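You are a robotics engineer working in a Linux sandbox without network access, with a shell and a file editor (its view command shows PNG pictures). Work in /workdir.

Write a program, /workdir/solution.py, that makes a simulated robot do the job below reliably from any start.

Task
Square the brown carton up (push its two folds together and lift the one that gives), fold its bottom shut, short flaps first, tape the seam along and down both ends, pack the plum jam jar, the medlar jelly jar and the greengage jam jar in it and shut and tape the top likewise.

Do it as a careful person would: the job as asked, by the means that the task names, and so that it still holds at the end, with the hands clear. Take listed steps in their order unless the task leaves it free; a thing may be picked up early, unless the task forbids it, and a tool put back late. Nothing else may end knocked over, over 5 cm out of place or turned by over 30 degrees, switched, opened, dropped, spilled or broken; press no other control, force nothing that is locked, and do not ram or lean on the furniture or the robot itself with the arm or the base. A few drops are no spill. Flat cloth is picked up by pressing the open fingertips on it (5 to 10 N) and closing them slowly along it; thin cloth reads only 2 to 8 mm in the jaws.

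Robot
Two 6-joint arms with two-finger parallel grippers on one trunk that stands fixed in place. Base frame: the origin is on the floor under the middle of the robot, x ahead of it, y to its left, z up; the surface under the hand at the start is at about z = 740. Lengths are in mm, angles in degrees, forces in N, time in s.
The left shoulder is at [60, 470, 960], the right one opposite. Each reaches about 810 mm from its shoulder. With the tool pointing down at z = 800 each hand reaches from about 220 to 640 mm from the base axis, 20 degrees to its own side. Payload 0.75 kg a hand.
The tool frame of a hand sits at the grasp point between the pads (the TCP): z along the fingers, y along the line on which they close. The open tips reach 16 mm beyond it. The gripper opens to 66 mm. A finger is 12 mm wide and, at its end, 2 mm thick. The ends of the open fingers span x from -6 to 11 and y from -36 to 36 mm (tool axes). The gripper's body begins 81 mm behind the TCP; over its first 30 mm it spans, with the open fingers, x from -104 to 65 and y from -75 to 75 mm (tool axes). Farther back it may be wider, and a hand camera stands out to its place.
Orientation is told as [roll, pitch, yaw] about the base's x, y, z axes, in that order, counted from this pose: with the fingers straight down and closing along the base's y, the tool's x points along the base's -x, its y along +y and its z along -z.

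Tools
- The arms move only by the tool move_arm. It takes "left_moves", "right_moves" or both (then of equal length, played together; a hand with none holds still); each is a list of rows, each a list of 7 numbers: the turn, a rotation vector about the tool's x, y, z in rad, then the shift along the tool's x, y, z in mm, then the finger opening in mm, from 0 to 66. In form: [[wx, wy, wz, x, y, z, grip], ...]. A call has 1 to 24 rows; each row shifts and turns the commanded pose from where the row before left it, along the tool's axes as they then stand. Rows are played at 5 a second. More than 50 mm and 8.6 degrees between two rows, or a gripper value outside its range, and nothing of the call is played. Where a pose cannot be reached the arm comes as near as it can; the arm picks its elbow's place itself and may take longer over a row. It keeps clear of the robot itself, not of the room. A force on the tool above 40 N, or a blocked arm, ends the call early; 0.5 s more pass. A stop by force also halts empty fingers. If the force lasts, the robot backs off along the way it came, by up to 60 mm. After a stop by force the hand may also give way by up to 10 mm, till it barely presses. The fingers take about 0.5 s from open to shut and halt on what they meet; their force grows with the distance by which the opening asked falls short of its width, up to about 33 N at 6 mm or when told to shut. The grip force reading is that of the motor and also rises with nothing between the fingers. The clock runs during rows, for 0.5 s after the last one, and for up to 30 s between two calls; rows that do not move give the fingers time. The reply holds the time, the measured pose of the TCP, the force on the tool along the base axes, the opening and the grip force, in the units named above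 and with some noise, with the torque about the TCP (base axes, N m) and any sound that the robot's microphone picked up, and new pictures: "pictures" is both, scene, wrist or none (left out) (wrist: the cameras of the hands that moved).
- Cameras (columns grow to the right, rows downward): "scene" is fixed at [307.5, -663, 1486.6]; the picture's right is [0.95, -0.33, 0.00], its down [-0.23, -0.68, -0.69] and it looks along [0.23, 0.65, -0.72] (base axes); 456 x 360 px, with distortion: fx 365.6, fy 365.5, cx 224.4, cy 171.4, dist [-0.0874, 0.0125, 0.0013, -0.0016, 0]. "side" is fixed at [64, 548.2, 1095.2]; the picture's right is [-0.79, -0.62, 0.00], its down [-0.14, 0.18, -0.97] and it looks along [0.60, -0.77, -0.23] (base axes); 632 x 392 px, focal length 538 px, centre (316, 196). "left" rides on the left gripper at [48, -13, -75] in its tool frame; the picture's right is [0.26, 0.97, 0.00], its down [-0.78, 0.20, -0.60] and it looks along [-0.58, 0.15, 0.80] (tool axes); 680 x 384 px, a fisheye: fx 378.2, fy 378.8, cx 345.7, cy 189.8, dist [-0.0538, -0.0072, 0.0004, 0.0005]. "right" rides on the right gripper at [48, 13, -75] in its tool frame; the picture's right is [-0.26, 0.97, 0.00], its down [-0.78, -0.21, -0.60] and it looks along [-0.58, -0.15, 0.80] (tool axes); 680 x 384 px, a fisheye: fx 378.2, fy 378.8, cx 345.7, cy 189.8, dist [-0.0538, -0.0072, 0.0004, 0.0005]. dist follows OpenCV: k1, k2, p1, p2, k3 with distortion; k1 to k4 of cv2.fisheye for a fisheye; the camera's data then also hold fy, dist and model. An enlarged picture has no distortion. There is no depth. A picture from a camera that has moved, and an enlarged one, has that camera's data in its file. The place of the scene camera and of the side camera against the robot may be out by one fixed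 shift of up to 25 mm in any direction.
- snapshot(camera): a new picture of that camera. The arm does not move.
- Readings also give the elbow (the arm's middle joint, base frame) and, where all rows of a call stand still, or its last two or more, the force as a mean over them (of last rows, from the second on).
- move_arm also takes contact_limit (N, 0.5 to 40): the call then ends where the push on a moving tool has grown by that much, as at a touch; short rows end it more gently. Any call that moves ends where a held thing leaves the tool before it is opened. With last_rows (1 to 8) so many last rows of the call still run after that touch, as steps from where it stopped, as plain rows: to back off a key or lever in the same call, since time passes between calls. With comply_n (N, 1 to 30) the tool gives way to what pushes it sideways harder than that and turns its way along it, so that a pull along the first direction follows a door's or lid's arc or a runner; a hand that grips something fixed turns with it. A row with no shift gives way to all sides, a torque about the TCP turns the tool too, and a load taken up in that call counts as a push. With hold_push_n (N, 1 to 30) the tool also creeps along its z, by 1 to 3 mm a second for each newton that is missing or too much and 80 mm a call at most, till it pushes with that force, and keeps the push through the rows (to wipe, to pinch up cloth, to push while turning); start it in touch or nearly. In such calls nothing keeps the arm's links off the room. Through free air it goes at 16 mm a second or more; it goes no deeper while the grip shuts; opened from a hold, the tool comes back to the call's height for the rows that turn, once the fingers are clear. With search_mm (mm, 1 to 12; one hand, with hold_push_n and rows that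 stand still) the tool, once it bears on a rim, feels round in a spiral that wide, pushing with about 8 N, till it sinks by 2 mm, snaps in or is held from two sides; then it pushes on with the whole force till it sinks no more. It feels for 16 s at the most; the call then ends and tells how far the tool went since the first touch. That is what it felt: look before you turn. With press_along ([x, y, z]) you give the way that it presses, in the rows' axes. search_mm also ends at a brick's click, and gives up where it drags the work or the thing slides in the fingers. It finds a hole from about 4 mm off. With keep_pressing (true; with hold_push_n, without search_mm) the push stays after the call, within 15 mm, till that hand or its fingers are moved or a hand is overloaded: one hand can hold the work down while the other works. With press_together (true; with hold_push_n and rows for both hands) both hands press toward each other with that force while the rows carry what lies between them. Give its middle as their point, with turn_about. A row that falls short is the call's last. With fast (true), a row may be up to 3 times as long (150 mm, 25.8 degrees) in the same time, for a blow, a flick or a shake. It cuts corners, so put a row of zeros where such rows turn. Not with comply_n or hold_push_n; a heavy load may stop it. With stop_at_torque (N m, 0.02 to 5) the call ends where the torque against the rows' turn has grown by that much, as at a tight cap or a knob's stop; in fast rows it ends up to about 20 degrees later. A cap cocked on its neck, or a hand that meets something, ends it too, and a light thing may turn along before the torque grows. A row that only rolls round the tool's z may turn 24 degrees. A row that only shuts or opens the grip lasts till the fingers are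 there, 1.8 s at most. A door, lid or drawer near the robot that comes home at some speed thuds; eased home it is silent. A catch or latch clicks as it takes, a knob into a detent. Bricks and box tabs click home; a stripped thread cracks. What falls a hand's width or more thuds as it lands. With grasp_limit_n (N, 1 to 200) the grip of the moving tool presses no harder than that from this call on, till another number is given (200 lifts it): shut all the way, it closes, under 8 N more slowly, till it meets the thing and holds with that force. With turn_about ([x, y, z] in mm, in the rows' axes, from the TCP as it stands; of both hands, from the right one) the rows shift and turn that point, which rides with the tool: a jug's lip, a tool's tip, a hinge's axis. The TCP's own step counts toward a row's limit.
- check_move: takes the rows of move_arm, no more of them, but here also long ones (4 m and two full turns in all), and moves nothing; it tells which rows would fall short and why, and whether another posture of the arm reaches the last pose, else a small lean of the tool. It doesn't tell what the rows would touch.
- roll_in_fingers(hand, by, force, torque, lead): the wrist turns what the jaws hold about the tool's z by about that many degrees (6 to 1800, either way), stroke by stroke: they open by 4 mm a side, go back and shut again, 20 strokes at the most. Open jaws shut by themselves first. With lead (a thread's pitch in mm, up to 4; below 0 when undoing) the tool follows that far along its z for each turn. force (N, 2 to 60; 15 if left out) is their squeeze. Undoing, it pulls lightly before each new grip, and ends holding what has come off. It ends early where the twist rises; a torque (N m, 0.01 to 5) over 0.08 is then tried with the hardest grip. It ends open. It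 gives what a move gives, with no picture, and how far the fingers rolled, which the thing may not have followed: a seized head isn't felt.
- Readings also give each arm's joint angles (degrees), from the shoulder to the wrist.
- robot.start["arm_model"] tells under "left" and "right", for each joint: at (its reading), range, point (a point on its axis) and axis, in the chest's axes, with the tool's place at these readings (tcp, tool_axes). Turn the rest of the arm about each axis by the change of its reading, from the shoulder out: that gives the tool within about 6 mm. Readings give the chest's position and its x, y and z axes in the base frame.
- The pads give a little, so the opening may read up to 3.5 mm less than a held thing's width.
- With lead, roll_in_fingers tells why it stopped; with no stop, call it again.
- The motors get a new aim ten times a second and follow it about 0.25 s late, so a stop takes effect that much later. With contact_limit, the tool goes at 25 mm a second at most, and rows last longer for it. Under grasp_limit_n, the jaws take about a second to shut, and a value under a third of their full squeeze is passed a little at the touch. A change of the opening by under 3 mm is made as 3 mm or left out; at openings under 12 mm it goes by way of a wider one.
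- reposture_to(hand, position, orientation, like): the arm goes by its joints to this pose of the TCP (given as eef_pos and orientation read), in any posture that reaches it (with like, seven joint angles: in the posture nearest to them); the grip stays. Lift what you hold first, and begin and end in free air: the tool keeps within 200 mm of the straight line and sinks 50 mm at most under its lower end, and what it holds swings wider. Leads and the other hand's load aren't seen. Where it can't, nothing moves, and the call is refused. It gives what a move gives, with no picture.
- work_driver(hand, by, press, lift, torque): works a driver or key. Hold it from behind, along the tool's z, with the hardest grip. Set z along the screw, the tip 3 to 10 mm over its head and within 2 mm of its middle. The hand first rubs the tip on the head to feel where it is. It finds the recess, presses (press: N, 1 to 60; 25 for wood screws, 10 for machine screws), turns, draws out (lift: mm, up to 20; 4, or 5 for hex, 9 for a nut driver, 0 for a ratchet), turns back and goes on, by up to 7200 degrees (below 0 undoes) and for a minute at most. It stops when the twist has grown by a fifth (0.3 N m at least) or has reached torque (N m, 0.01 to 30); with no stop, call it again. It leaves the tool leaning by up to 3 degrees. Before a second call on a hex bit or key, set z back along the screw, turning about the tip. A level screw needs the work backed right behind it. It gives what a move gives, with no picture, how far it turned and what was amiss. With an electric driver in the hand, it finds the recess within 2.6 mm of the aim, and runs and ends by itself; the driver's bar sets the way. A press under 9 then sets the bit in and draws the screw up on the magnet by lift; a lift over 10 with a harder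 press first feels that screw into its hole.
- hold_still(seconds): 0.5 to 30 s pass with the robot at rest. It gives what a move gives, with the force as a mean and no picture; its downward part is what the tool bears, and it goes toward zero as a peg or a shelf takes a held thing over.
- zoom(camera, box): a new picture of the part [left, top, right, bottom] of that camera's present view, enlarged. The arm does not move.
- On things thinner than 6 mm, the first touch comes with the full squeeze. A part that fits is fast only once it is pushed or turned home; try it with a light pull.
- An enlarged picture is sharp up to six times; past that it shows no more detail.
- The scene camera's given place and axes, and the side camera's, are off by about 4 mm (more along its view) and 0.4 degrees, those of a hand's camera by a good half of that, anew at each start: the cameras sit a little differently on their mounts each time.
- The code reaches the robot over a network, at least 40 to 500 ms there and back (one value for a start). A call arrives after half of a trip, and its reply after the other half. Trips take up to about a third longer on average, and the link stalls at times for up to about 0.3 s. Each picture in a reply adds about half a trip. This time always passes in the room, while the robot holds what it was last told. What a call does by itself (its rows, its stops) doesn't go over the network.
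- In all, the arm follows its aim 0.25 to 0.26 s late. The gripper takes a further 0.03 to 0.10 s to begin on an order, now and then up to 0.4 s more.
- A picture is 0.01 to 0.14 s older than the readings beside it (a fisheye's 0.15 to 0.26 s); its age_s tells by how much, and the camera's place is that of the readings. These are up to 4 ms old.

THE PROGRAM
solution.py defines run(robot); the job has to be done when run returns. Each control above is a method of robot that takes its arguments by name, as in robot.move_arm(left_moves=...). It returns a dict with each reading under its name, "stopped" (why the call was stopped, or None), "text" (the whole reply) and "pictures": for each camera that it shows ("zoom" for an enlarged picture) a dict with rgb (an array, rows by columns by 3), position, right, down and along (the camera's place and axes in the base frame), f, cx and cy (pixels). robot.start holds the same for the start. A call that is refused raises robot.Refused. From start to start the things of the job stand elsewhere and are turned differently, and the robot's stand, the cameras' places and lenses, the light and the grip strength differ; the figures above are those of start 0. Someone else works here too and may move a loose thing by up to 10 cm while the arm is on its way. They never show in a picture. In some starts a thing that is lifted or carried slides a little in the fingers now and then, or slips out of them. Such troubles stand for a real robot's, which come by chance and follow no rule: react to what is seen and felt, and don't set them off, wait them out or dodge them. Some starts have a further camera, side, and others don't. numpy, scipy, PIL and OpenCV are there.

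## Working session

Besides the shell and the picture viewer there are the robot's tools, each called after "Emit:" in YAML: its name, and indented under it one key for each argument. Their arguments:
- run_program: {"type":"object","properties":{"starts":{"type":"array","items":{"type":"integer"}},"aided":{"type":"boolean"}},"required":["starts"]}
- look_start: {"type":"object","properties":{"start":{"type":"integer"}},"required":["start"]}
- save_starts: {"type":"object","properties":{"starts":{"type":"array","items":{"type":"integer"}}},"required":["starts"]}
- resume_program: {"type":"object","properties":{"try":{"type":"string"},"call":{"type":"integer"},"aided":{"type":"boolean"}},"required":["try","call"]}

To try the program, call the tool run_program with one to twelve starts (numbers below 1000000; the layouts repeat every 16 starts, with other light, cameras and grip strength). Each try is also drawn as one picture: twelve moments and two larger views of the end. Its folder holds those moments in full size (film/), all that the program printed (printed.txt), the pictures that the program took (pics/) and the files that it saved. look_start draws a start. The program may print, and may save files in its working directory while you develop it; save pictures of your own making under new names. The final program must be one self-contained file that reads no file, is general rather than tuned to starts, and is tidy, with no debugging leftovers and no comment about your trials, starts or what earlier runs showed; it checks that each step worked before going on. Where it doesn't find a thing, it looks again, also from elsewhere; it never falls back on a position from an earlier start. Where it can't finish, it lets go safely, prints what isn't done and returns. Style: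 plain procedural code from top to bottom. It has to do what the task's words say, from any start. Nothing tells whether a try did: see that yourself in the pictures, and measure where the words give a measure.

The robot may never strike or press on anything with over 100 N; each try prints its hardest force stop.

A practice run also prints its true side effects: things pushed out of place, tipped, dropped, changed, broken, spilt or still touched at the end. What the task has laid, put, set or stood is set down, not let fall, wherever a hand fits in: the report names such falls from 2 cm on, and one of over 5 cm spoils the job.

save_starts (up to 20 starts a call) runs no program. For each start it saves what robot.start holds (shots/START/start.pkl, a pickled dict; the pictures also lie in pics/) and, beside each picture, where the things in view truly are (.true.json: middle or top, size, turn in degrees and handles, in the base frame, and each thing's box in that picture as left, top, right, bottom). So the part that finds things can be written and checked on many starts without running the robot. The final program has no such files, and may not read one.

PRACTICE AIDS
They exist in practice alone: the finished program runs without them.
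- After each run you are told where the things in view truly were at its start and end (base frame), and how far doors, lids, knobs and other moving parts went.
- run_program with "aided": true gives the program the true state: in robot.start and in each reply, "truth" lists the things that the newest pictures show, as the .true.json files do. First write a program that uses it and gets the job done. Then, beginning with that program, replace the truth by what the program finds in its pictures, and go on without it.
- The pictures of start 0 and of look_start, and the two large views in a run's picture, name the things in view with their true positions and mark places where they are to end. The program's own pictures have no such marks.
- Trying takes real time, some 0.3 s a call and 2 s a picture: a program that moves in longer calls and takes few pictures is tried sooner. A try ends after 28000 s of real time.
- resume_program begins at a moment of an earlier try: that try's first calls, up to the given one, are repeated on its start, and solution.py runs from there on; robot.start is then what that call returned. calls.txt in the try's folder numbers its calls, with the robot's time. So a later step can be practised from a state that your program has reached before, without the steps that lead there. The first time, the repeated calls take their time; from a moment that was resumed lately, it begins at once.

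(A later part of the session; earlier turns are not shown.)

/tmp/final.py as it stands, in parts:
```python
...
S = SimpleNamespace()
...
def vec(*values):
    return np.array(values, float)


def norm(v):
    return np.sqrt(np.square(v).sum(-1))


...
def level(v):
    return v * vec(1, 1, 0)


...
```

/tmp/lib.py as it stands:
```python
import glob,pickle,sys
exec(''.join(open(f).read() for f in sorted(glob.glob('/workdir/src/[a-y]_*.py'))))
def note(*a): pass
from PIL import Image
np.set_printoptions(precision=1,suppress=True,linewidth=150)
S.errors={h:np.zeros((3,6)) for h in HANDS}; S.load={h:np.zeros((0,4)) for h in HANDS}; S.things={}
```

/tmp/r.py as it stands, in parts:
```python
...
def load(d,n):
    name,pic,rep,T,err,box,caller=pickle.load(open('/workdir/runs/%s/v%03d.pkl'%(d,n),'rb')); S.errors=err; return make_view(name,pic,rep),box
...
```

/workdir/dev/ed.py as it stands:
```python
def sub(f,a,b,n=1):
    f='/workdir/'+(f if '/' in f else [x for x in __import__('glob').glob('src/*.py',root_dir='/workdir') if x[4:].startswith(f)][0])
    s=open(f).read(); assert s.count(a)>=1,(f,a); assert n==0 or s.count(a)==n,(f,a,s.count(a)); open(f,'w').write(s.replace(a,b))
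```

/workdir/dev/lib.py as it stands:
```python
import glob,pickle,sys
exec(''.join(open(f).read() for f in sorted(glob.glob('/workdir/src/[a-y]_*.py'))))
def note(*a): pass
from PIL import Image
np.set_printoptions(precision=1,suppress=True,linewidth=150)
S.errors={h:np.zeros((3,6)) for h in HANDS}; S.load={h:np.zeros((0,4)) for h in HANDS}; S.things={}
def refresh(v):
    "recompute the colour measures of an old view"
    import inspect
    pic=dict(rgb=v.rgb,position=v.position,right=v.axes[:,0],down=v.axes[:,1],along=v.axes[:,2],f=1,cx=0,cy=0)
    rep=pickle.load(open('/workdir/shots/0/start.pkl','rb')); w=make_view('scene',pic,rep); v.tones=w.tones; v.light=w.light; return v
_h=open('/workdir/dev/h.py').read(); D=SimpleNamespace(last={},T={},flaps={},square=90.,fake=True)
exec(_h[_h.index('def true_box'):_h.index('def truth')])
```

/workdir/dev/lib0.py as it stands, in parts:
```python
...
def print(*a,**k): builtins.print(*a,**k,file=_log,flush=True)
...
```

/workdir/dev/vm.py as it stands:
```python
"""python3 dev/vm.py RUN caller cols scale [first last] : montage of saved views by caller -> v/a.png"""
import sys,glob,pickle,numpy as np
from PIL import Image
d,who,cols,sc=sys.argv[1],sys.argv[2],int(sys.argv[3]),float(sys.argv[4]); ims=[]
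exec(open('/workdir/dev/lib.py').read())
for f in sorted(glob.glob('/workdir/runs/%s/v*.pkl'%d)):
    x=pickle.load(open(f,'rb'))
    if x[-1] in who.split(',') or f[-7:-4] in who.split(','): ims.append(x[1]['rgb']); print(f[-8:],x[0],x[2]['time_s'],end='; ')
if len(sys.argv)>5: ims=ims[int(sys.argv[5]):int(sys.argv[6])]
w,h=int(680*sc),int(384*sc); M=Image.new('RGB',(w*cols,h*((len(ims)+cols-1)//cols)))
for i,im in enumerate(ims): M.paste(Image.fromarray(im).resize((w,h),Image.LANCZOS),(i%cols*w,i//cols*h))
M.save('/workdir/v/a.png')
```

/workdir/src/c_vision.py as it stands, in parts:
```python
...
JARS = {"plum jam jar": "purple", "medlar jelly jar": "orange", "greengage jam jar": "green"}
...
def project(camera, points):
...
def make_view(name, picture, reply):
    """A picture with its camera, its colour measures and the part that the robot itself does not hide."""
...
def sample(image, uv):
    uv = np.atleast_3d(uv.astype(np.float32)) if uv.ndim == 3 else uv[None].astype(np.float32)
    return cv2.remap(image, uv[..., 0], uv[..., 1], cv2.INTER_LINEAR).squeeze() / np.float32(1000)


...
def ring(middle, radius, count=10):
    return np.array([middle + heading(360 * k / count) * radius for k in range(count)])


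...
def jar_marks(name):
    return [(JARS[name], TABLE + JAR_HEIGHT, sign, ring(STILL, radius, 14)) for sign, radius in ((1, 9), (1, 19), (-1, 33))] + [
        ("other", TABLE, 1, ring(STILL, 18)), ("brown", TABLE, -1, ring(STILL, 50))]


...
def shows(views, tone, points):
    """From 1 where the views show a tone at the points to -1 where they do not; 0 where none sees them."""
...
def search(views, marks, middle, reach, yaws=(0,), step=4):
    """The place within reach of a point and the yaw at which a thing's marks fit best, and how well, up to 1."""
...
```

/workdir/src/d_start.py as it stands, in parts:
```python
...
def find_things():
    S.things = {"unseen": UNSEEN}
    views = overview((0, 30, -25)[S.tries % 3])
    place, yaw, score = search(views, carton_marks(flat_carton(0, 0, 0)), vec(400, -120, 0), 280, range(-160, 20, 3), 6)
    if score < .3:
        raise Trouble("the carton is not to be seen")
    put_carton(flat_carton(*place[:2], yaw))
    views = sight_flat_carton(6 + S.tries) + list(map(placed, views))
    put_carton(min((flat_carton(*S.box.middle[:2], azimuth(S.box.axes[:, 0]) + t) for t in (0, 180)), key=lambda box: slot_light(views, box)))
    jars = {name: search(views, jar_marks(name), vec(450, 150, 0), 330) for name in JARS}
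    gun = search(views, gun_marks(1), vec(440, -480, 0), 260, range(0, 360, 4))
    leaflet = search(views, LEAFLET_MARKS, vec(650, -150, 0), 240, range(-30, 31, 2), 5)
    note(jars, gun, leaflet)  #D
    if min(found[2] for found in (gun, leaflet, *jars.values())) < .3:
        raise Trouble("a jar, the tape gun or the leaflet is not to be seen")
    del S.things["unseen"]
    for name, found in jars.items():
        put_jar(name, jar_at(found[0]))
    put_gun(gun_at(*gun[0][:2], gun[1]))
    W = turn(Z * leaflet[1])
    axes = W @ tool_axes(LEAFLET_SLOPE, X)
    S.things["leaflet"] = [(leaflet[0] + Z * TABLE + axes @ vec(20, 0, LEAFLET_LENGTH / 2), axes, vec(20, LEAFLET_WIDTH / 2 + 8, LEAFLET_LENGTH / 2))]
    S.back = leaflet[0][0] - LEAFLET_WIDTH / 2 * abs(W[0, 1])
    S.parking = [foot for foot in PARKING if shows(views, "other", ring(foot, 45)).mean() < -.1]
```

```bash
cd /workdir; cat src/g_jars.py; sed -n 3,17p runs/082_start207/log.txt | cut -c1-170; grep -n -B6 -A6 "no room" runs/082_start15/log.txt | cut -c1-170
```

```text
# ---------------------------------------------------------------- the jars

PARKING = [vec(x, y, TABLE) for x, y in ((590, 400), (500, 400), (545, 315), (500, 490), (590, 490), (630, 310), (410, 480))]
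HANDOVER = [vec(x, y, TABLE) for x, y in ((440, 60), (360, 100), (520, 60), (330, 20), (450, 150), (520, 170))]
SWEEP = ((480, 330, 180), (560, 100, 130), (300, 220, 60), (600, 520, 200), (320, 480, 0), (480, -120, 120))

# A jar's place in the carton (along the seam, to its left), the hand camera's bearing from the seam and the tool's lean.
SLOTS = ((-20, 38, 290, 15), (27, 0, 120, 10), (-20, -38, 70, 20))

# How the tool may lean from the axis of a jar that stands, and of one that has tipped over.
LEANS = {True: (15, 25, 35, 45, 55), False: (55, 45, 65, 80, 95, 110, 125, 135)}


def jar_at(place, yaw=None):
    """The pose of the foot of a jar that stands at a place, or lies there with its lid toward yaw."""
    if yaw is None:
        return level(place) + Z * TABLE, np.eye(3)
    return level(place) + Z * (TABLE + JAR_RADIUS) - heading(yaw) * JAR_HEIGHT / 2, tool_axes(heading(yaw), Z)


def jar_middle(jar):
    return jar[0] + jar[1] @ Z * JAR_HEIGHT / 2


def upright(jar):
    return bool(jar[1][2, 2] > .5)


def put_jar(name, jar):
    S.jars[name], S.things[name] = jar, [(jar_middle(jar), jar[1], vec(JAR_RADIUS, JAR_RADIUS, JAR_HEIGHT / 2))]


def find_jar(views, name, target, lying):
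    """The jar's pose, if the views show it standing or lying as asked near a place."""
    marks, yaws = (lying_jar_marks(name), range(0, 360, 15)) if lying else (jar_marks(name), [0])
    place, yaw, score = search(views, marks, target, min(130 + 40 * len(views), 300), yaws, 3)

    def jar(x):
        return jar_at(place + vec(*x[:2], 0), yaw + x[2] if lying else None)

    x, _, share = fit_outline(views, lambda view, x: (view, solids(jar(x), JAR_PARTS)), vec(8, 8, 12), (16, 10, 6, 4, 2.5, 1.5))
    note(name, jar_middle(jar(x)), lying and yaw + x[2], score, share)  #D
    return jar(x) if score > .5 and share > (.85 if lying else .7) else None


def lid_way(hand, jar):
    """The direction of a lying jar's lid. Of its two ends, only that is chequered."""
    middle, (up, across, axis) = jar_middle(jar), jar[1].T
    near = axis * np.sign(axis @ (SHOULDER[hand] - middle))
    face(hand, middle, azimuth(near), 48, 270)
    view = look(hand)
    disc = np.vstack([ring(STILL, radius, 2 * radius) for radius in (5, 10, 15)]) @ np.array([up, across, axis])
    light = sample(view.light, project(view, middle + near * JAR_HEIGHT / 2 + disc))
    note("   checks", np.abs(np.diff(light)).mean())  #D
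    return near if np.abs(np.diff(light)).mean() > .05 else -near


def locate_jar(hand, name, bearings=(None, 180, 120, 240)):
    """Finds a jar anew, from where the hand stands, from farther off or all over the table. Tells whether it is about where it was."""
    views, before = [], S.jars[name]
    for target, bearing in [(jar_middle(before), bearing) for bearing in bearings] + [(vec(x, y, TABLE), b) for x, y, b in SWEEP]:
        if bearing:
            with suppress(Unreachable):
                face(hand, target, bearing, 68, 380)
        views.append(look(hand))
        jar = find_jar(views, name, target, False) or (len(views) > upright(before) and find_jar(views, name, target, True))
        if jar:
            same = norm(jar_middle(jar) - jar_middle(before)) < 25 and abs(jar[1][:, 2] @ before[1][:, 2]) > .9
            put_jar(name, jar)
            if not upright(jar):
                lid = before[1][:, 2] if same else lid_way(hand, jar)
                put_jar(name, jar_at(jar_middle(jar), azimuth(jar[1][:, 2] * (jar[1][:, 2] @ lid))))
            return same
    raise Trouble("the %s is not to be seen" % name)


def jar_pose(jar, spin, lean):
    """The pose that holds a jar by its lid, or by its body where the tool leans far from its axis toward the camera."""
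    axes = jar[1] @ turn(Z * spin)
    return jar[0] + axes @ (Z * 52 - vec(7, 0, 17) * ramp(lean, 20, 45)), axes @ turn(Y * lean) @ tool_axes(-Z, X)


def over(pose, height, aside=0):
    """A pose raised without moving the fingers sideways, and drawn aside so that the camera sees the place."""
    x, y, z = pose[1].T
    return moved(pose, unit(Z - y * y[2]) * height + (unit(level(x)) - 2 * level(z)) * aside)


def jar_posture(hand, name, jar, lean, height, aside, opening):
    """The spin about a jar's axis at which a hand comes down best on it, and its joint angles at a height over it."""
    poses = {spin: jar_pose(jar, spin, lean) for spin in range(0, 360, 15)}
    spins = [spin for spin, pose in poses.items() if block_gap(carried(hand_balls(hand, 66), pose), FIXED) > 4]
    ways = [[over(poses[spin], *step) for step in ((height, aside), (height,), (-3,))] for spin in spins]
    number, q = posture(hand, ways, opening, but=[name], least=2, spare=6)
    return spins[number], q


def plan_pick(hand, name, leans):
    jar = S.jars[name]
    return first_that_works(lambda lean: jar_posture(hand, name, jar, lean, 70, 30, 66), leans or LEANS[upright(jar)])


def pick_jar(hand, name, leans=None):
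    """Takes a jar and lifts it off the table, at the first of the leans that the arm can. Returns that."""
    for _ in range(3):
        lean, (spin, q) = plan_pick(hand, name, leans)
        travel(hand, q, 66)
        settle(hand)
        stayed = locate_jar(hand, name)
        pose = jar_pose(S.jars[name], spin, lean)
        if stayed and min(joints_for(hand, over(pose, z), flip_of(q))[1] for z in (0, 45)) > 3:
            break
    else:
        raise Trouble("the %s does not stay in reach" % name)
    if norm(S.aim[hand] - q) > 1:
        travel(hand, q, 66)
    go(hand, over(pose, 45), over(pose, 22))
    settle(hand)
    go(hand, pose, speed=8)
    settle(hand)
    if norm(lag(hand)) > 7:
        raise Trouble("the fingers do not go down round the %s" % name)
    take_hold(hand, "jar")
    del S.things[name]
    foot, axes = S.jars[name]
    S.taken, S.weight[hand] = (name, spin, lean), 1.5
    S.load[hand] = np.array([[*(foot + axes @ Z * z - pose[0]) @ pose[1], 28] for z in (24, 40)])
    go(hand, moved(pose, Z * 25), speed=8)
    return lean


def set_jar_down(hand, jar, spin):
    name, _, lean = S.taken
    pose = jar_pose(jar, spin, lean)
    travel(hand, posture(hand, [[moved(pose, Z * 25), pose]], 48)[1], pace=.6)
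    settle(hand)
    go(hand, moved(pose, -Z * 3), speed=4)
    let_go(hand, 66)
    put_jar(name, jar)
    go(hand, over(pose, 50))


def move_jar(hand, name, spots):
    """Takes a jar to a free spot. One that cannot be stood up from its hold is laid there with its lid toward the left arm."""
    rest(OTHER[hand])
    lean = pick_jar(hand, name)
    others = [block for blocks in S.things.values() for block in blocks]
    spots = [foot for foot in spots if block_gap(np.r_[foot + Z * 30, JAR_RADIUS][None], others) > 28]
    places = [jar_at(foot, None if lean < 70 else azimuth(SHOULDER["left"] - foot) + swing) for swing in (0, 60, -60) for foot in spots]
    jar, (spin, _) = first_that_works(lambda jar: jar_posture(hand, name, jar, lean, 25, 0, 48), places)
    set_jar_down(hand, jar, spin)


def park_jars():
    """Stands the jars that are not yet packed aside, where the left hand reaches them."""
    def distance(name):
        return norm(level(S.jars[name][0] - SHOULDER["left"]))

    def parked(name):
        x, y, _ = S.jars[name][0]
        return upright(S.jars[name]) and y > 295 and x + y > 780 and distance(name) < 610

    loose = [name for name in JARS if name not in S.packed]
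    for name in loose * bool(S.tries):
        locate_jar("left", name, (180, 120, 240))
    for _ in range(12):
        astray = sorted((name for name in loose if not parked(name)), key=distance)
        if not astray:
            return rest(*HANDS)
        choices = [(hand, name) for hand in HANDS for name in astray if hand == "right" or distance(name) < 720]
        hand, name = first_that_works(lambda choice: plan_pick(*choice, None), choices)[0]
        move_jar(hand, name, S.parking if hand == "left" else HANDOVER)
        rest("right")
    raise Trouble("the jars do not stay aside")


def pack_jar(name, slot):
    along, left = seam()
    s, w, bearing, lean = slot
    floor = level(S.box.middle) + Z * (TABLE + 2 * CARD)
    pose = jar_pose((floor + along * s + left * w, np.eye(3)), azimuth(along) + bearing, lean)
    inward = (floor - pose[0]) * vec(.3, .3, 0)
    pick_jar("left", name, [lean])
    back = turn(np.cross(Z, unit(level(SHOULDER["left"] - floor))) * 10)
    way = [(pose[0] + inward + Z * 178, back @ pose[1]), moved(pose, inward + Z * 95), moved(pose, Z * 72), pose]
    travel("left", posture("left", [way], 48, but=["carton"])[1], pace=.6)
    settle("left")
    recheck("right")
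    go("left", *way[1:3], speed=10)
    settle("left")
    go("left", moved(pose, Z * 10), speed=6)
    settle("left")
    go("left", moved(pose, -Z * 2), speed=3)
    truth("in", ("scene",), ["left"])  #D
    let_go("left", 58)
    S.packed.append(name)
    go("left", *way[2::-1], speed=12)


def look_for_packed_jars():
    """Lists the jars whose lids show in the carton from above."""
    views = []
    for bearing in (60, 150):
        face("left", S.box.middle, bearing, 85, 330)
        views.append(look("left"))
        found = {name: search(views, packed_jar_marks(name), S.box.middle, 110, step=3) for name in JARS}
        note("inside", found)  #D
        seen = [name for name, (place, _, score) in found.items()
                if score > .55 and (np.abs((place - level(S.box.middle)) @ S.box.axes) < vec(LENGTH / 2, 50, WIDTH / 2)).all()]
        if set(seen) >= set(S.packed):
            break
    S.packed = seen
    for name in seen:
        S.things.pop(name, None)


def pack_jars():
    stand_at(PACK_PLACE, PACK_BEARING, 1)
    if S.tries:
        look_for_packed_jars()
    park_jars()
    face("right", S.box.middle, -100, 45, 470)
    for name, slot in zip(JARS, SLOTS):
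        if name not in S.packed:
            pack_jar(name, slot)
    look_for_packed_jars()
    if len(S.packed) < len(JARS):
        raise Trouble("not all jars are in the carton")
    survey(8, 10)
CK 1 t 145.2
medlar jelly jar (445 323 772) False 0.72 1
STOP stopped in row 2 (left hand): the force on the tool passed its limit at 43 N (the readings are from after the stop); the commanded pose is now the measured one
hold jar 0 (0.61 1.4 0.05)
TROUBLE park_jars the fingers have missed the jar t 167.6
survey 0.99 C (314 -102 745) yaw -90 up (57 0 -0) sq 1.6 
  is C (305 -100 746) yaw -90 up (57 0 -0) sq 2 
plum jam jar (429 110 772) False 0.77 0.98
medlar jelly jar (453 383 772) False 0.77 1
greengage jam jar (535 126 772) False 0.86 1
plum jam jar (430 110 772) False 0.72 0.99
hold jar 48 (-1.9 0.9 -3.6)
greengage jam jar (535 127 772) False 0.78 1
hold jar 47 (-0.16 -0.2 -2.9)
CK 2 t 298.6
2-plum jam jar:((426 106 0) 0 0.68) medlar jelly jar:((734 -26 0) 0 0.31) greengage jam jar:((530 122 0) 0 0.55) ((396 -436 0) 8 0.72) ((615 -100 0) -2 0.66)
3-CK 1 t 144.6
4-plum jam jar (425 110 772) False 0.71 0.91
5-hold jar 47 (-0.25 -1.6 -0.55)
6-greengage jam jar (533 124 772) False 0.82 0.96
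7-hold jar 47 (-2.3 1.4 -1.7)
8:TROUBLE park_jars the arm has no room or reach for a step t 214.0
9-survey 0.98 C (310 -101 746) yaw -90 up (57 0 -0) sq 2.5 
10-  is C (305 -100 746) yaw -90 up (57 0 -0) sq 2 
11-plum jam jar (595 399 772) False 0.84 1
12-medlar jelly jar (665 -162 772) False 0.32 0.52
13-medlar jelly jar (639 -170 772) False 0.32 0.6
14-medlar jelly jar (644 -183 766) 359 0.51 0.54
```

```bash
cd /workdir && sed -n 14,26p runs/082_start15/log.txt | cut -c1-150; python3 - <<'E'
import glob,pickle
for s in (15,207):
    last={}
    for f in sorted(glob.glob('/workdir/runs/082_start%d/v*.pkl'%s))[:24]:
        import sys; from types import SimpleNamespace
        x=pickle.load(open(f,'rb'))
        for t in x[3] or []:
            if 'medlar' in t['name']: print(s,f[-8:],x[0],x[-1],x[2]['time_s'],t['centre'],t.get('box'))
E
grep -n "" runs/082_start207/calls.txt | sed -n 62,80p | tr '\n' ';'; python3 dev/vm.py 082_start15 overview 2 1
```

```text
medlar jelly jar (644 -183 766) 359 0.51 0.54
medlar jelly jar (640 -229 772) False 0.28 0.57
medlar jelly jar (644 -186 766) 355 0.51 0.55
medlar jelly jar (446 319 772) False 0.83 1
greengage jam jar (505 398 772) False 0.85 1
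medlar jelly jar (444 320 772) False 0.69 1
hold jar 47 (0.19 -0.88 -0.3)
CK 2 t 303.2
survey 0.98 C (311 -102 746) yaw -90 up (57 0 -0) sq 2.4 
  is C (305 -100 746) yaw -90 up (57 0 -0) sq 2 
touch (753 6.5 17.3)
dragged C (396 -54 747) yaw -87 up (57 3 0) sq 2  L (-3 5 -1) (0 -0 -0) 66 R (2 -1 -1) (0 2 8) 30
survey 0.99 C (401 -56 746) yaw -87 up (57 3 -0) sq 2.3 
15 v001.pkl left overview 5.3 [442.0, 321.0, 772.0] None
15 v002.pkl left overview 9.7 [442.0, 321.0, 772.0] None
15 v003.pkl right overview 16.6 [442.0, 321.0, 772.0] None
15 v004.pkl right overview 21.0 [442.0, 321.0, 772.0] None
15 v005.pkl left calibration_views 29.5 [442.0, 321.0, 772.0] None
15 v006.pkl left calibration_views 38.0 [442.0, 321.0, 772.0] None
15 v007.pkl left calibration_views 46.4 [442.0, 321.0, 772.0] None
15 v008.pkl left calibration_views 57.9 [442.0, 321.0, 772.0] None
15 v009.pkl left calibration_views 62.1 [442.0, 321.0, 772.0] None
15 v010.pkl left calibration_views 66.4 [442.0, 321.0, 772.0] None
15 v011.pkl right calibration_views 82.0 [442.0, 321.0, 772.0] None
15 v012.pkl right calibration_views 91.6 [442.0, 321.0, 772.0] None
15 v013.pkl right calibration_views 101.3 [442.0, 321.0, 772.0] None
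15 v014.pkl right calibration_views 107.5 [442.0, 321.0, 772.0] None
15 v015.pkl right calibration_views 119.9 [442.0, 321.0, 772.0] None
15 v016.pkl right calibration_views 126.3 [442.0, 321.0, 772.0] None
15 v017.pkl left locate_jar 153.2 [442.0, 321.0, 772.0] None
15 v018.pkl left locate_jar 187.0 [442.0, 321.0, 772.0] None
15 v019.pkl left survey 236.7 [442.0, 321.0, 772.0] None
15 v020.pkl right survey 238.7 [442.0, 321.0, 772.0] None
15 v021.pkl left locate_jar 244.1 [442.0, 321.0, 772.0] None
15 v022.pkl left locate_jar 250.4 [442.0, 321.0, 772.0] None
15 v023.pkl left locate_jar 254.7 [442.0, 321.0, 772.0] None
15 v024.pkl left locate_jar 257.0 [442.0, 321.0, 772.0] None
207 v001.pkl left overview 6.0 [442.0, 321.0, 772.0] None
207 v002.pkl left overview 10.3 [442.0, 321.0, 772.0] None
207 v003.pkl right overview 19.6 [442.0, 321.0, 772.0] None
207 v004.pkl right overview 24.5 [442.0, 321.0, 772.0] None
207 v005.pkl left calibration_views 33.2 [442.0, 321.0, 772.0] None
207 v006.pkl left calibration_views 39.6 [442.0, 321.0, 772.0] None
207 v007.pkl left calibration_views 45.5 [442.0, 321.0, 772.0] None
207 v008.pkl left calibration_views 57.7 [442.0, 321.0, 772.0] None
207 v009.pkl left calibration_views 63.5 [442.0, 321.0, 772.0] None
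207 v010.pkl left calibration_views 68.9 [442.0, 321.0, 772.0] None
207 v011.pkl right calibration_views 83.4 [442.0, 321.0, 772.0] None
207 v012.pkl right calibration_views 90.3 [442.0, 321.0, 772.0] None
207 v013.pkl right calibration_views 97.2 [442.0, 321.0, 772.0] None
207 v014.pkl right calibration_views 105.1 [442.0, 321.0, 772.0] None
207 v015.pkl right calibration_views 122.4 [442.0, 321.0, 772.0] None
207 v016.pkl right calibration_views 130.2 [442.0, 321.0, 772.0] None
207 v017.pkl left locate_jar 152.9 [442.0, 321.0, 772.0] None
207 v018.pkl left survey 195.7 [450.0, 383.0, 772.0] None
207 v019.pkl right survey 198.0 [450.0, 383.0, 772.0] None
207 v020.pkl left locate_jar 202.7 [450.0, 383.0, 772.0] None
207 v021.pkl left locate_jar 207.5 [450.0, 383.0, 772.0] None
207 v022.pkl left locate_jar 212.3 [450.0, 383.0, 772.0] None
207 v023.pkl left locate_jar 223.0 [450.0, 383.0, 772.0] None
207 v024.pkl left locate_jar 265.7 [450.0, 383.0, 772.0] None
62:62 151.4 s move_arm;63:63 152.9 s hold_still;64:64 153.5 s snapshot;65:65 155.9 s move_arm;66:66 157.4 s move_arm;67:67 158.9 s move_arm;68:68 160.3 s move_arm;69:69 162.0 s move_arm;70:70 163.5 s move_arm;71:71 166.1 s move_arm;72:72 167.6 s move_arm;73:73 168.8 s move_arm;74:74 170.5 s move_arm;75:75 173.5 s move_arm;76:76 174.9 s move_arm;77:77 178.0 s move_arm;78:78 179.3 s reposture_to;79:79 183.3 s move_arm;80:80 184.5 s reposture_to;v001.pkl left 5.3; v002.pkl left 9.7; v003.pkl right 16.6; v004.pkl right 21.0; 
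```

View /workdir/v/a.png

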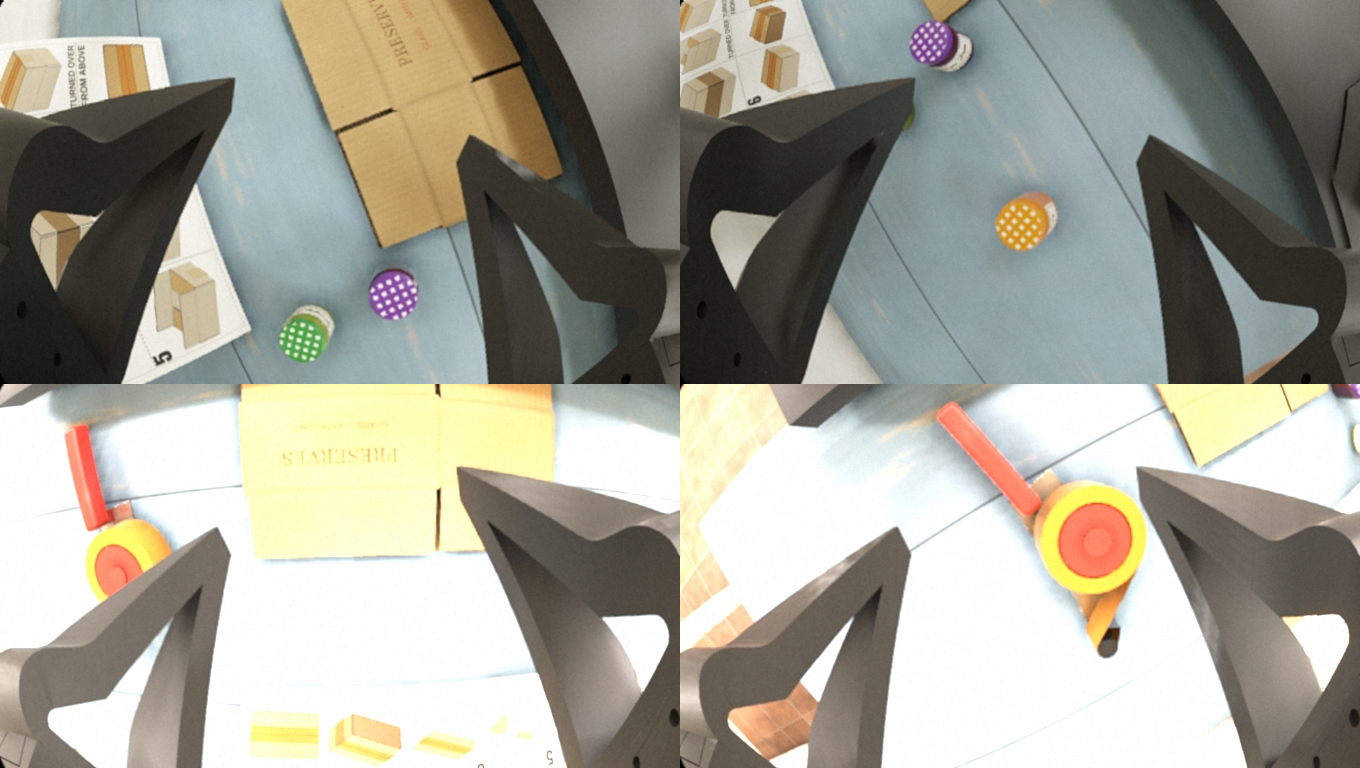

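```bash
cd /workdir && cat > /tmp/md.py <<'E'
exec(open('/workdir/dev/lib.py').read())
d=sys.argv[1]
R=[pickle.load(open(f,'rb')) for f in sorted(glob.glob(d+'/v*.pkl'))[:17]]
S.errors=R[16][4]
V=[make_view(*x[:3]) for x in R[:16]]
T={t['name']:t for x in R for t in x[3] or []}
np.set_printoptions(precision=2)
for name in sys.argv[2:]:
    name=[n for n in JARS if name in n][0]
    c=level(np.array(T[name]['centre']))
    print(name,search(V,jar_marks(name),c,20),search(V,jar_marks(name),vec(450,150,0),330))
    for i,v in enumerate(V):
        seen=sample(v.clear,project(v,ring(c+Z*800,9))).mean()
        if seen>.1: print(i,v.hand,round(norm(c+Z*800-v.position)),'%.1f'%seen,np.array([sign*(2*sample(v.tones[t],project(v,c+p+Z*z))-1).mean() for t,z,sign,p in jar_marks(name)]))
    print(np.array([sign*shows(V,t,c+p+Z*z).mean() for t,z,sign,p in jar_marks(name)]))
E
python3 /tmp/md.py runs/082_start15 medlar green
```

```text
medlar jelly jar (array([442., 317.,   0.]), 0, np.float32(0.33957738)) (array([734., -26.,   0.]), 0, np.float32(0.34079775))
1 left 364 1.0 [1.   0.97 1.   0.98 0.78]
10 right 675 1.0 [-1.   -1.    0.79  1.    0.63]
11 right 727 1.0 [-1.   -0.99  0.64  1.    0.8 ]
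12 right 619 1.0 [-1.   -1.    0.57  0.86  0.8 ]
15 right 440 1.0 [-1.   -0.89  0.57  0.72  0.6 ]
[-0.31 -0.22  0.69  0.83  0.66]
greengage jam jar (array([529., 121.,   0.]), 0, np.float32(0.5645931)) (array([530., 122.,   0.]), 0, np.float32(0.5520043))
0 left 397 1.0 [1.   0.98 1.   0.83 1.  ]
5 left 225 0.8 [1.   0.57 1.   0.98 0.87]
7 left 539 1.0 [0.58 0.32 0.49 1.   0.65]
10 right 559 1.0 [-1.   -0.98  0.62  0.26  0.89]
13 right 416 1.0 [-0.97 -0.33  0.58  0.76  0.8 ]
14 right 570 0.3 [-1.   -0.53  0.57  0.82  0.85]
[0.17 0.3  0.6  0.76 0.85]
```

```bash
cd /workdir && cat dev/expo.py; python3 - <<'E'
import glob,pickle,numpy as np
rows=[]
for f in glob.glob('/workdir/shots/*/start.pkl'):
    s=pickle.load(open(f,'rb'))
    for h in ('left','right'):
        im=s['pictures'][h]['rgb']; rows.append((round(float((im.max(2)>=250).mean()),2),round(float((im.min(2)>=245).mean()),2),int(np.percentile(im.mean(2),70)),f.split('/')[-2],h[0]))
rows.sort(reverse=True); print(len(rows)); print(rows[:16]); print(sorted(r[2] for r in rows)[:10])
E
python3 dev/vm.py 082_start15 011,012,013,014,015,016 2 1
```

```text
import pickle,glob,numpy as np,sys
rows=[]
for f in glob.glob('/workdir/shots/*/start.pkl'):
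    r=pickle.load(open(f,'rb')); s=int(f.split('/')[-2])
    for h in('left','right'):
        im=r['pictures'][h]['rgb'][:150,230:450].reshape(-1,3).astype(float)
        b=im[(im[:,2]>=im[:,0])&(im.max(1)>50)]
        if len(b)>500: rows.append((np.median(b.mean(1)),s,h[0],np.median(b,0).astype(int).tolist()))
rows.sort(); print(len(rows)); print(np.percentile([r[0] for r in rows],[0,2,5,10,25,50,75,90,95,98,100]).round())
for r in rows[:6]+rows[-12:]: print(r[1:],end=' ')
152
[(0.63, 0.43, 254, '15', 'r'), (0.59, 0.3, 250, '155', 'r'), (0.42, 0.18, 239, '150', 'r'), (0.23, 0.07, 218, '154', 'r'), (0.18, 0.08, 216, '113', 'l'), (0.1, 0.05, 213, '120', 'l'), (0.09, 0.06, 206, '8', 'r'), (0.09, 0.04, 189, '142', 'r'), (0.09, 0.03, 189, '14', 'l'), (0.08, 0.08, 198, '158', 'r'), (0.08, 0.01, 190, '151', 'r'), (0.07, 0.06, 199, '148', 'r'), (0.07, 0.05, 201, '151', 'l'), (0.07, 0.04, 196, '145', 'l'), (0.07, 0.04, 185, '106', 'r'), (0.07, 0.03, 207, '11', 'r')]
[115, 118, 132, 137, 141, 146, 147, 148, 150, 150]
v011.pkl right 82.0; v012.pkl right 91.6; v013.pkl right 101.3; v014.pkl right 107.5; v015.pkl right 119.9; v016.pkl right 126.3; 
```

View /workdir/v/a.png

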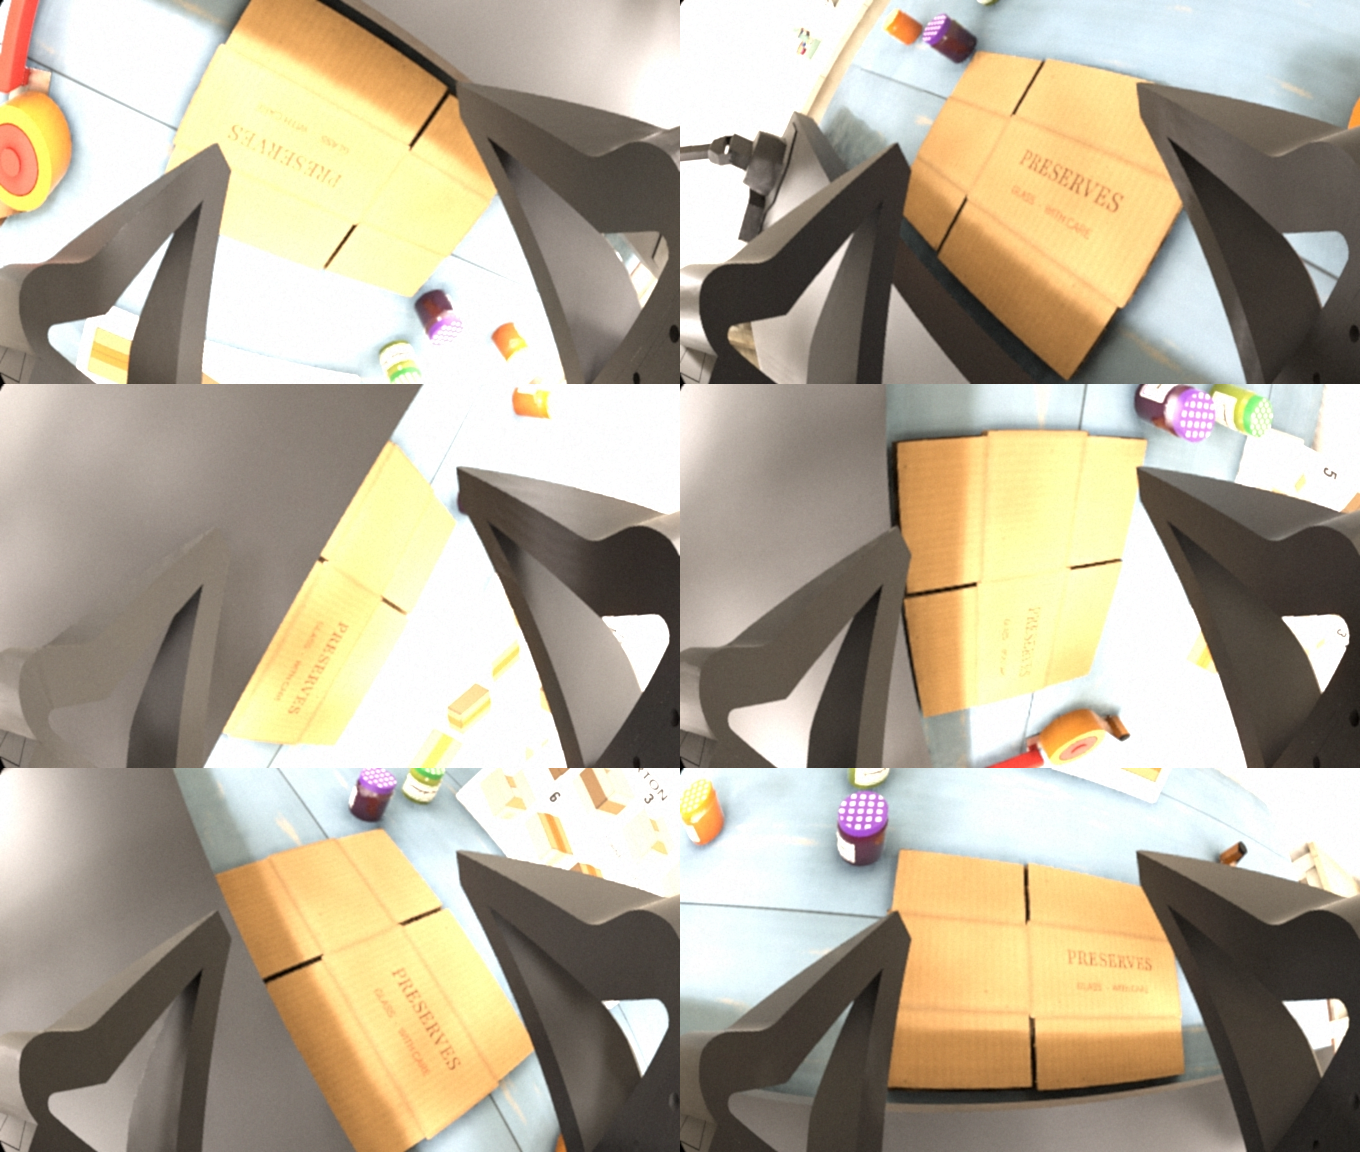

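```bash
cd /workdir && cat > /tmp/je.py <<'E'
exec(open('/workdir/dev/lib.py').read())
from multiprocessing import Pool
def one(d):
    R=[pickle.load(open(f,'rb')) for f in sorted(glob.glob(d+'/v*.pkl'))[:17]]
    if len(R)<17 or R[0][-1]!='overview': return ''
    S.errors=R[16][4]; V=[make_view(*x[:3]) for x in R[:16]]
    T={t['name']:t for x in R[:16] for t in x[3] or []}; o=''
    for n in JARS:
        o+=' |'
        for W in (V,[v for v in V if v.hand=='left'],[v for v in V if v.hand=='right']):
            p,_,s=search(W,jar_marks(n),vec(450,150,0),330); e=norm(level(p-T[n]['centre'])); o+=' %2.0f%s'%(s*100,'X' if e>20 else ' ')
    return '%-14s'%d.split('/')[-1]+o+'\n'
ds={d.split('start')[-1]:d for p in sys.argv[1:] for d in sorted(glob.glob('/workdir/runs/%s*'%p))}
with Pool(2,maxtasksperchild=1) as P: print(''.join(P.map(one,list(ds.values()),1)))
E
python3 /tmp/je.py 071 074 078 082
```

```text
078_start0     | 85  85  78  | 67  69  63  | 65  66  48X
071_start13    | 89  88  88  | 71  72  69  | 75  80  59 
071_start17    | 72  76  58  | 65  78  58  | 87  89  81 
071_start20    | 60  60  54  | 67  86  46  | 71  80  65 
078_start23    | 78  84  64  | 52  72  38  | 85  82  79 
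078_start27    | 82  78  78  | 81  82  68  | 83  88  80 
082_start6     | 76  84  58  | 67  89  55  | 77  88  67 
071_start9     | 85  91  77  | 66  81  63  | 70  78  58 
074_start10    | 84  88  75  | 53  69  49X | 79  89  35X
074_start12    | 80  82  74  | 76  85  71  | 79  86  63 
074_start14    | 72  81  33X | 70  74  65  | 87  92  80 
082_start15    | 68  77  61  | 34X 80  33X | 55  80  40X
074_start2     | 85  88  72  | 57  74  43X | 82  88  66 
074_start3     | 63  68  38X | 72  78  63  | 83  89  60 
074_start5     | 71  66  73  | 67  65  27X | 86  87  77 
074_start8     | 85  85  54  | 61  73  43X | 73  88  43X
082_start139   | 84  83  73  | 81  84  77  | 82  92  77 
078_start150   | 72  86  53  | 61  85  47  | 72  88  58 
078_start155   | 73  69  74  | 69  75  54  | 75  86  65 
082_start201   | 87  91  81  | 67  79  65  | 71  81  61 
082_start205   | 87  83  87  | 72  74  66  | 75  83  57 
082_start207   | 75  78  72  | 57  80  39X | 73  81  66 
082_start209   | 76  92  53  | 47  77  35X | 87  90  67 
082_start210   | 79  82  68  | 64  79  45X | 80  85  71 
082_start212   | 62  76  51X | 63  81  36X | 73  82  59X
```

```bash
cd /workdir && python3 - <<'E'
exec(open('/workdir/dev/ed.py').read())
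sub('d_start','''    jars = {name: search(views, jar_marks(name), vec(450, 150, 0), 330) for name in JARS}
''','''    nearer = [view for view in views if view.hand == "left"]
    jars = {name: max((search(some, jar_marks(name), vec(450, 150, 0), 330) for some in (views, nearer)), key=lambda found: found[2])
            for name in JARS}
''')
sub('d_start','''    if min(found[2] for found in (gun, leaflet, *jars.values())) < .3:
''','''    if min(gun[2], leaflet[2]) < .3 or min(found[2] for found in jars.values()) < .45:
''')
E
cat src/e_box.py src/f_flaps.py
```

```text
# ---------------------------------------------------------------- the standing carton

WORK_BEARING, PACK_BEARING, PACK_PLACE = -27, 0, vec(370, 50, 0)
HALF_HEIGHT = 48 + CARD / 2


def work_place():
    """Where both arms reach the carton well, and the tape gun stays clear of the leaflet."""
    return vec(np.clip(S.back - 160, 342, 360), -108, 0)


def seam():
    """The level direction of the seam, away from the robot, and the direction to its left."""
    along = unit(level(S.box.axes[:, 0]))
    along = along * np.sign(along @ heading(WORK_BEARING))
    return along, np.cross(Z, along)


def upper_flap(side):
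    return max(WALLS, key=lambda wall: wall_frame(S.box, wall)[2] @ side), upper_end(S.box)


def crease(side):
    return hinge(S.box, *upper_flap(side))


def flap_angle(side):
    return S.box.flaps.get(upper_flap(side), 0)


def set_flaps(angle, *sides):
    S.box.flaps.update({upper_flap(side): angle for side in sides})
    put_carton(S.box)


def lead_by_flap(place, bearing):
    """Takes the open carton by an upright long flap and leads it to a place."""
    box, (along, left) = S.box, seam()
    spot = on_flap(crease(-left), flap_angle(-left), 48, -CARD / 2)
    swing, start = wrap(bearing - azimuth(along)), level(box.middle)

    def pose(axes, share, height):
        W = turn(Z * swing * share)
        return start + (place - start) * share + W @ (spot - start) + Z * height, W @ axes

    choices = [tool_axes(-Z, camera) for camera in (along, -along)]
    number, q = posture("right", [[pose(axes, 0, 60)] + [pose(axes, t, 0) for t in (0, .5, 1)] for axes in choices], 36, but=["carton"])
    axes = choices[number]
    travel("right", q, 36)
    recheck("right")
    go("right", pose(axes, 0, 30))
    settle("right")
    go("right", pose(axes, 0, 0), speed=10)
    take_hold("right", "carton")
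    go("right", *[pose(axes, t, 5) for t in np.linspace(0, 1, 7)], speed=10, spin=3)
    settle("right")
    go("right", pose(axes, 1, 0))
    let_go("right", 36)
    go("right", pose(axes, 1, 60))
    put_carton(carton(place + Z * box.middle[2], turn(Z * swing) @ box.axes, box.square, box.flaps))
    survey()


def carry_box(place, bearing, overturn=False):
    """Takes the carton between both hands' fingertips and slides it to a place, or turns it over on the way."""
    box, (along, left) = S.box, seam()
    swing, first = wrap(bearing - azimuth(along)), 0 if overturn else 180
    start, landed = box.middle + along * 20 - Z * 16 * cos(first), place + Z * (TABLE + HALF_HEIGHT if overturn else box.middle[2])
    end = landed + Z * 16 - heading(bearing) * 20 * cos(first)

    def pose(hand, middle, roll, yaw, slant, lean, gap=0):
        W, lean = turn(Z * yaw), lean * cos(roll)
        out, up = W @ left * SIDE[hand], W @ turn(left * (roll + slant)) @ Z
        return middle + out * (WIDTH / 2 + CARD + 1 + gap), tool_axes(-out * cos(lean) - up * sin(lean), up)

    def way(sense):
        steps = [(start + (end - start) * t, sense * (first + (180 - first) * t), swing * t) for t in np.linspace(0, 1, 13)]
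        return steps[:1] + [(level(p) + Z * 912, *angles) for p, *angles in steps] + [(end + Z * 8, *steps[-1][1:])] if overturn else steps

    def plan(sense, lean):
        return {h: posture(h, [[pose(h, *step, slant, lean) for step in way(sense)] for slant in slants], but=["carton"], other=NOWHERE)
                for h in HANDS}

    slants, choices = (0, 18, -18), ((1, 10), (-1, 10), (1, 18), (-1, 18)) if overturn else ((1, 10), (1, 25), (1, 40))
    (sense, lean), chosen = first_that_works(lambda choice: plan(*choice), choices)
    steps = way(sense)

    def both(step, gap=0, force=0):
        return {h: (pose(h, *step, slants[chosen[h][0]], lean, gap), 66, -turn(Z * step[2]) @ left * SIDE[h] * force) for h in HANDS}

    for hand in HANDS:
        travel(hand, joints_for(hand, both(steps[0], 30)[hand][0], flip_of(chosen[hand][1]))[0], 66)
    recheck(*HANDS)
    carried_box = carton(landed, turn(Z * swing) @ turn(left * (180 - first)) @ box.axes, box.square, box.flaps)
    S.maybe = [carried_box]
    glide(both(steps[0], 6))
    settle(*HANDS)
    glide(both(steps[0], 0, 1), both(steps[0], 0, 10), speed=3)
    for step in steps[1:]:
        glide(both(step, 0, 10), speed=10, spin=4)
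        for hand in HANDS:
            correct(hand, 2, .6)
    last = steps[-1][1:]
    glide(both((end - Z * 2, *last), 0, 10), speed=3)
    truth("carried")  #D
    slacken(*HANDS)
    glide(both((end, *last)), both((end + Z * 5, *last), 30), speed=6)
    put_carton(carried_box)
    S.maybe = [box]
    survey()


def stand_at(place, bearing, end):
    """Sees to it that the carton stands at a place with its top (end 1) or its bottom (end -1) up."""
    for k in range(6):
        tube = max(S.box.flaps.values(), default=0) < 35
        if not standing(S.box) and tube:
            square_up()
            upend()
        elif not standing(S.box):
            break
        elif upper_end(S.box) != end:
            try:
                carry_box(place, bearing, True)
            except Unreachable:
                carry_box(work_place(), WORK_BEARING / 2)
        elif max(norm(level(S.box.middle - place)), 2 * abs(wrap(bearing - azimuth(seam()[0])))) < 15 - 3 * min(S.tries, 2) + 2 * k:
            return
        else:
            (lead_by_flap if tube else carry_box)(place, bearing)
    raise Trouble("the carton does not stand as it should")


# ---------------------------------------------------------------- folding the flaps

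def short_pusher(hand, angle, above=2, height=0):
    """The waypoint at which a fingertip bears on a short flap: the right's on the far one, the left's on the near one.

    The fingers are apart at first, so that the pad grips the card and the walls cannot skew away.
    """
    along, left = seam()
    line = crease(-SIDE[hand] * along)
    out, opening = line[2], np.interp(angle, (63, 84), (30, 0))
    axes = leaning(out, 40, np.cross(out, Z)) if hand == "left" else leaning(turn(Z * -15) @ out, 28, np.cross(Z, out))
    aside, inward = 4 - 40 * out @ left, -axes[:, 1] * np.sign(axes[:, 1] @ out)
    return goal(hand, (on_flap(line, angle, 54 - angle / 14, above) + left * aside + inward * opening / 2 + Z * height, axes), opening)


def holder(tilt, s, height):
    """The right hand's pose in the gap between the short flaps, leaning toward the far one by tilt."""
    along, left = seam()
    axes = turn(left * tilt) @ leaning(-left, 15 - .7 * tilt, left)
    return S.box.middle + along * s - left * 22 + Z * (44.5 + height), axes


def spread_long_flap(side, angle):
    """One hand backs a long wall, while the other one bends its flap outward."""
    along, left = seam()
    backer, pusher = HANDS if side @ left > 0 else HANDS[::-1]
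    wall = S.box.middle + side * (WIDTH / 2 + CARD + 1)
    inside, end = on_flap(crease(side), 0, 50, -25), on_flap(crease(side), angle, 50, -CARD - 2)
    ways, axes = {backer: [wall + side * 30, wall, wall], pusher: [inside + Z * 50, inside, end]}, {}
    for hand, out, leans in ((backer, side, (55, 45)), (pusher, -side, (30, 55, 65))):
        choices = [leaning(out, lean, camera) for lean in leans for camera in (Z, along, -along)]
        number, q = posture(hand, [[(p, choice) for p in ways[hand]] for choice in choices], 0, but=["carton"])
        travel(hand, q, 0)
        axes[hand] = choices[number]
    steps = [{hand: ((ways[hand][k], axes[hand]), None, None) for hand in HANDS} for k in range(3)]
    settle(*HANDS)
    glide(steps[1], speed=10)
    force_through(steps[2], steps[2], steps[2], speed=4)
    truth("spread")  #D
    slacken(*HANDS)
    glide(steps[1], steps[0], speed=10)
    set_flaps(0, side)


def make_way_for_short_flaps():
    """A long flap that leans inward would stop the short ones."""
    left = seam()[1]
    for angle in (-18, -28, -38):
        sides = [side for side in (left, -left) if flap_angle(side) > (1.2 if S.tries else 2.2)]
        for side in sides:
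            spread_long_flap(side, angle)
        if sides:
            survey(8, 12)
            stand_at(work_place(), WORK_BEARING, upper_end(S.box))


def fold_short_flaps():
    """Pushes both short flaps over at once, so that the carton stays where it is, and creases them."""
    def both(*step):
        return short_pusher("left", *step) | short_pusher("right", *step)

    for hand in HANDS:
        way = [short_pusher(hand, *step)[hand][0] for step in ((0, 14, 50), (0,), (105,))]
        travel(hand, posture(hand, [way + [holder(26, 0, -12), holder(0, 0, -12)] * (hand == "right")], 30, but=["carton"])[1], 30)
    recheck(*HANDS)
    glide(both(0, 12, 25))
    settle(*HANDS)
    glide(both(0, 10))
    force_through(*map(both, np.linspace(0, 105, 11)), both(105), speed=6)
    truth("short held")  #D
    slacken("right")
    force_through(*[both(90 + 3 * min(S.tries, 2))] * 2)


def wedge_short_flaps():
    """The right fingertips slide off the far flap's edge and sink. Spread between both edges, the fingers keep both flaps down."""
    along = seam()[0]
    for tilt, s, height, opening in ((26, 32, 4, 0), (26, 17, -7, 0), (26, 3, -12, 0), (26, -5, -12, 28),
                                     (20, -5, -12, 37), (13, -5, -12, 45), (6, 0, -12, 49), (0, 0, -12, 53)):
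        force_through(goal("right", holder(tilt, s, height), opening, along * tilt / 12 * (opening > 0)) | goal("left"), speed=4, spin=3)
    if S.reply["right_ft_force"][2] > 20 + 3 * S.tries:
        raise Trouble("a short flap jams")
    grip("right", min(width("right") + 3, 53))
    slacken("left")
    glide(short_pusher("left", 88, 12), speed=10)
    shift("left", Z * 45 - along * 45, speed=10)
    truth("wedged")  #D
    set_flaps(90, along, -along)


def fold_long_flaps(wedged):
    """The left hand folds the left flap and backs that wall with its other finger, while the right one folds the right flap."""
    along, left = seam()

    def fork(angle, above, axes):
        return on_flap(crease(left), angle, 46, above) + unit(left - Z) * 33, axes

    def pusher(angle, above):
        return on_flap(crease(-left), angle, 54, above), leaning(-left, 42, left)

    choices = [leaning(left, 45, camera) for camera in (along, -along)]
    ways = [[moved(fork(0, 30, axes), Z * 20), fork(0, 0, axes), fork(90, 0, axes)] for axes in choices]
    number, q = posture("left", ways, but=["carton"])
    travel("left", q, 66)
    follow("left")
    truth("  is", (), ())  #D
    go("left", fork(0, 15, choices[number]))
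    settle("left")
    force_through(*[goal("left", fork(min(angle, 90), 1, choices[number])) for angle in range(0, 111, 10)], speed=6)
    truth("left long")  #D
    set_flaps(90, left)
    if wedged:
        slacken("right")
        grip("right", 36)
        shift("right", Z * 97)
    travel("right", posture("right", [[moved(pusher(0, 35), Z * 20), pusher(0, 0), pusher(90, 0)]], 0, but=["carton"])[1], 0)
    follow("right")
    truth("  is", (), ())  #D
    go("right", pusher(0, 15))
    settle("right")
    force_through(*[goal("right", pusher(min(angle, 90), 1.5)) | goal("left") for angle in range(0, 111, 10)], speed=6)
    truth("right long")  #D
    slacken(*HANDS)
    glide({hand: (moved(aimed(hand), Z * 60 + left * SIDE[hand] * 45), None, None) for hand in HANDS})
    set_flaps(50, left, -left)
    set_flaps(88, along, -along)


def flap_shapes():
    """The carton as it may be after folding some of its upper flaps."""
    along, left = seam()
    keys = [upper_flap(side) for side in (along, -along, left, -left)]
    return [carton(S.box.middle, S.box.axes, S.box.square, {**S.box.flaps, **dict(zip(keys, angles))})
            for angles in ((88, 88, 50, 50), (88, 88, 50, 0), (88, 88, 0, 50), (62, 62, 0, 0), (0, 0, 0, 0))]


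def shut_flaps(end):
    stand_at(work_place(), WORK_BEARING, end)
    along, left = seam()
    wedged = max(flap_angle(left), flap_angle(-left)) < 30 or min(flap_angle(along), flap_angle(-along)) < 70
    if wedged:
        make_way_for_short_flaps()
    S.maybe = flap_shapes()
    if wedged:
        fold_short_flaps()
        wedge_short_flaps()
    fold_long_flaps(wedged)
    survey(8, 12)
    if min(flap_angle(left), flap_angle(-left)) < 35 or min(flap_angle(along), flap_angle(-along)) < 70:
        raise Trouble("the flaps are not folded")
```

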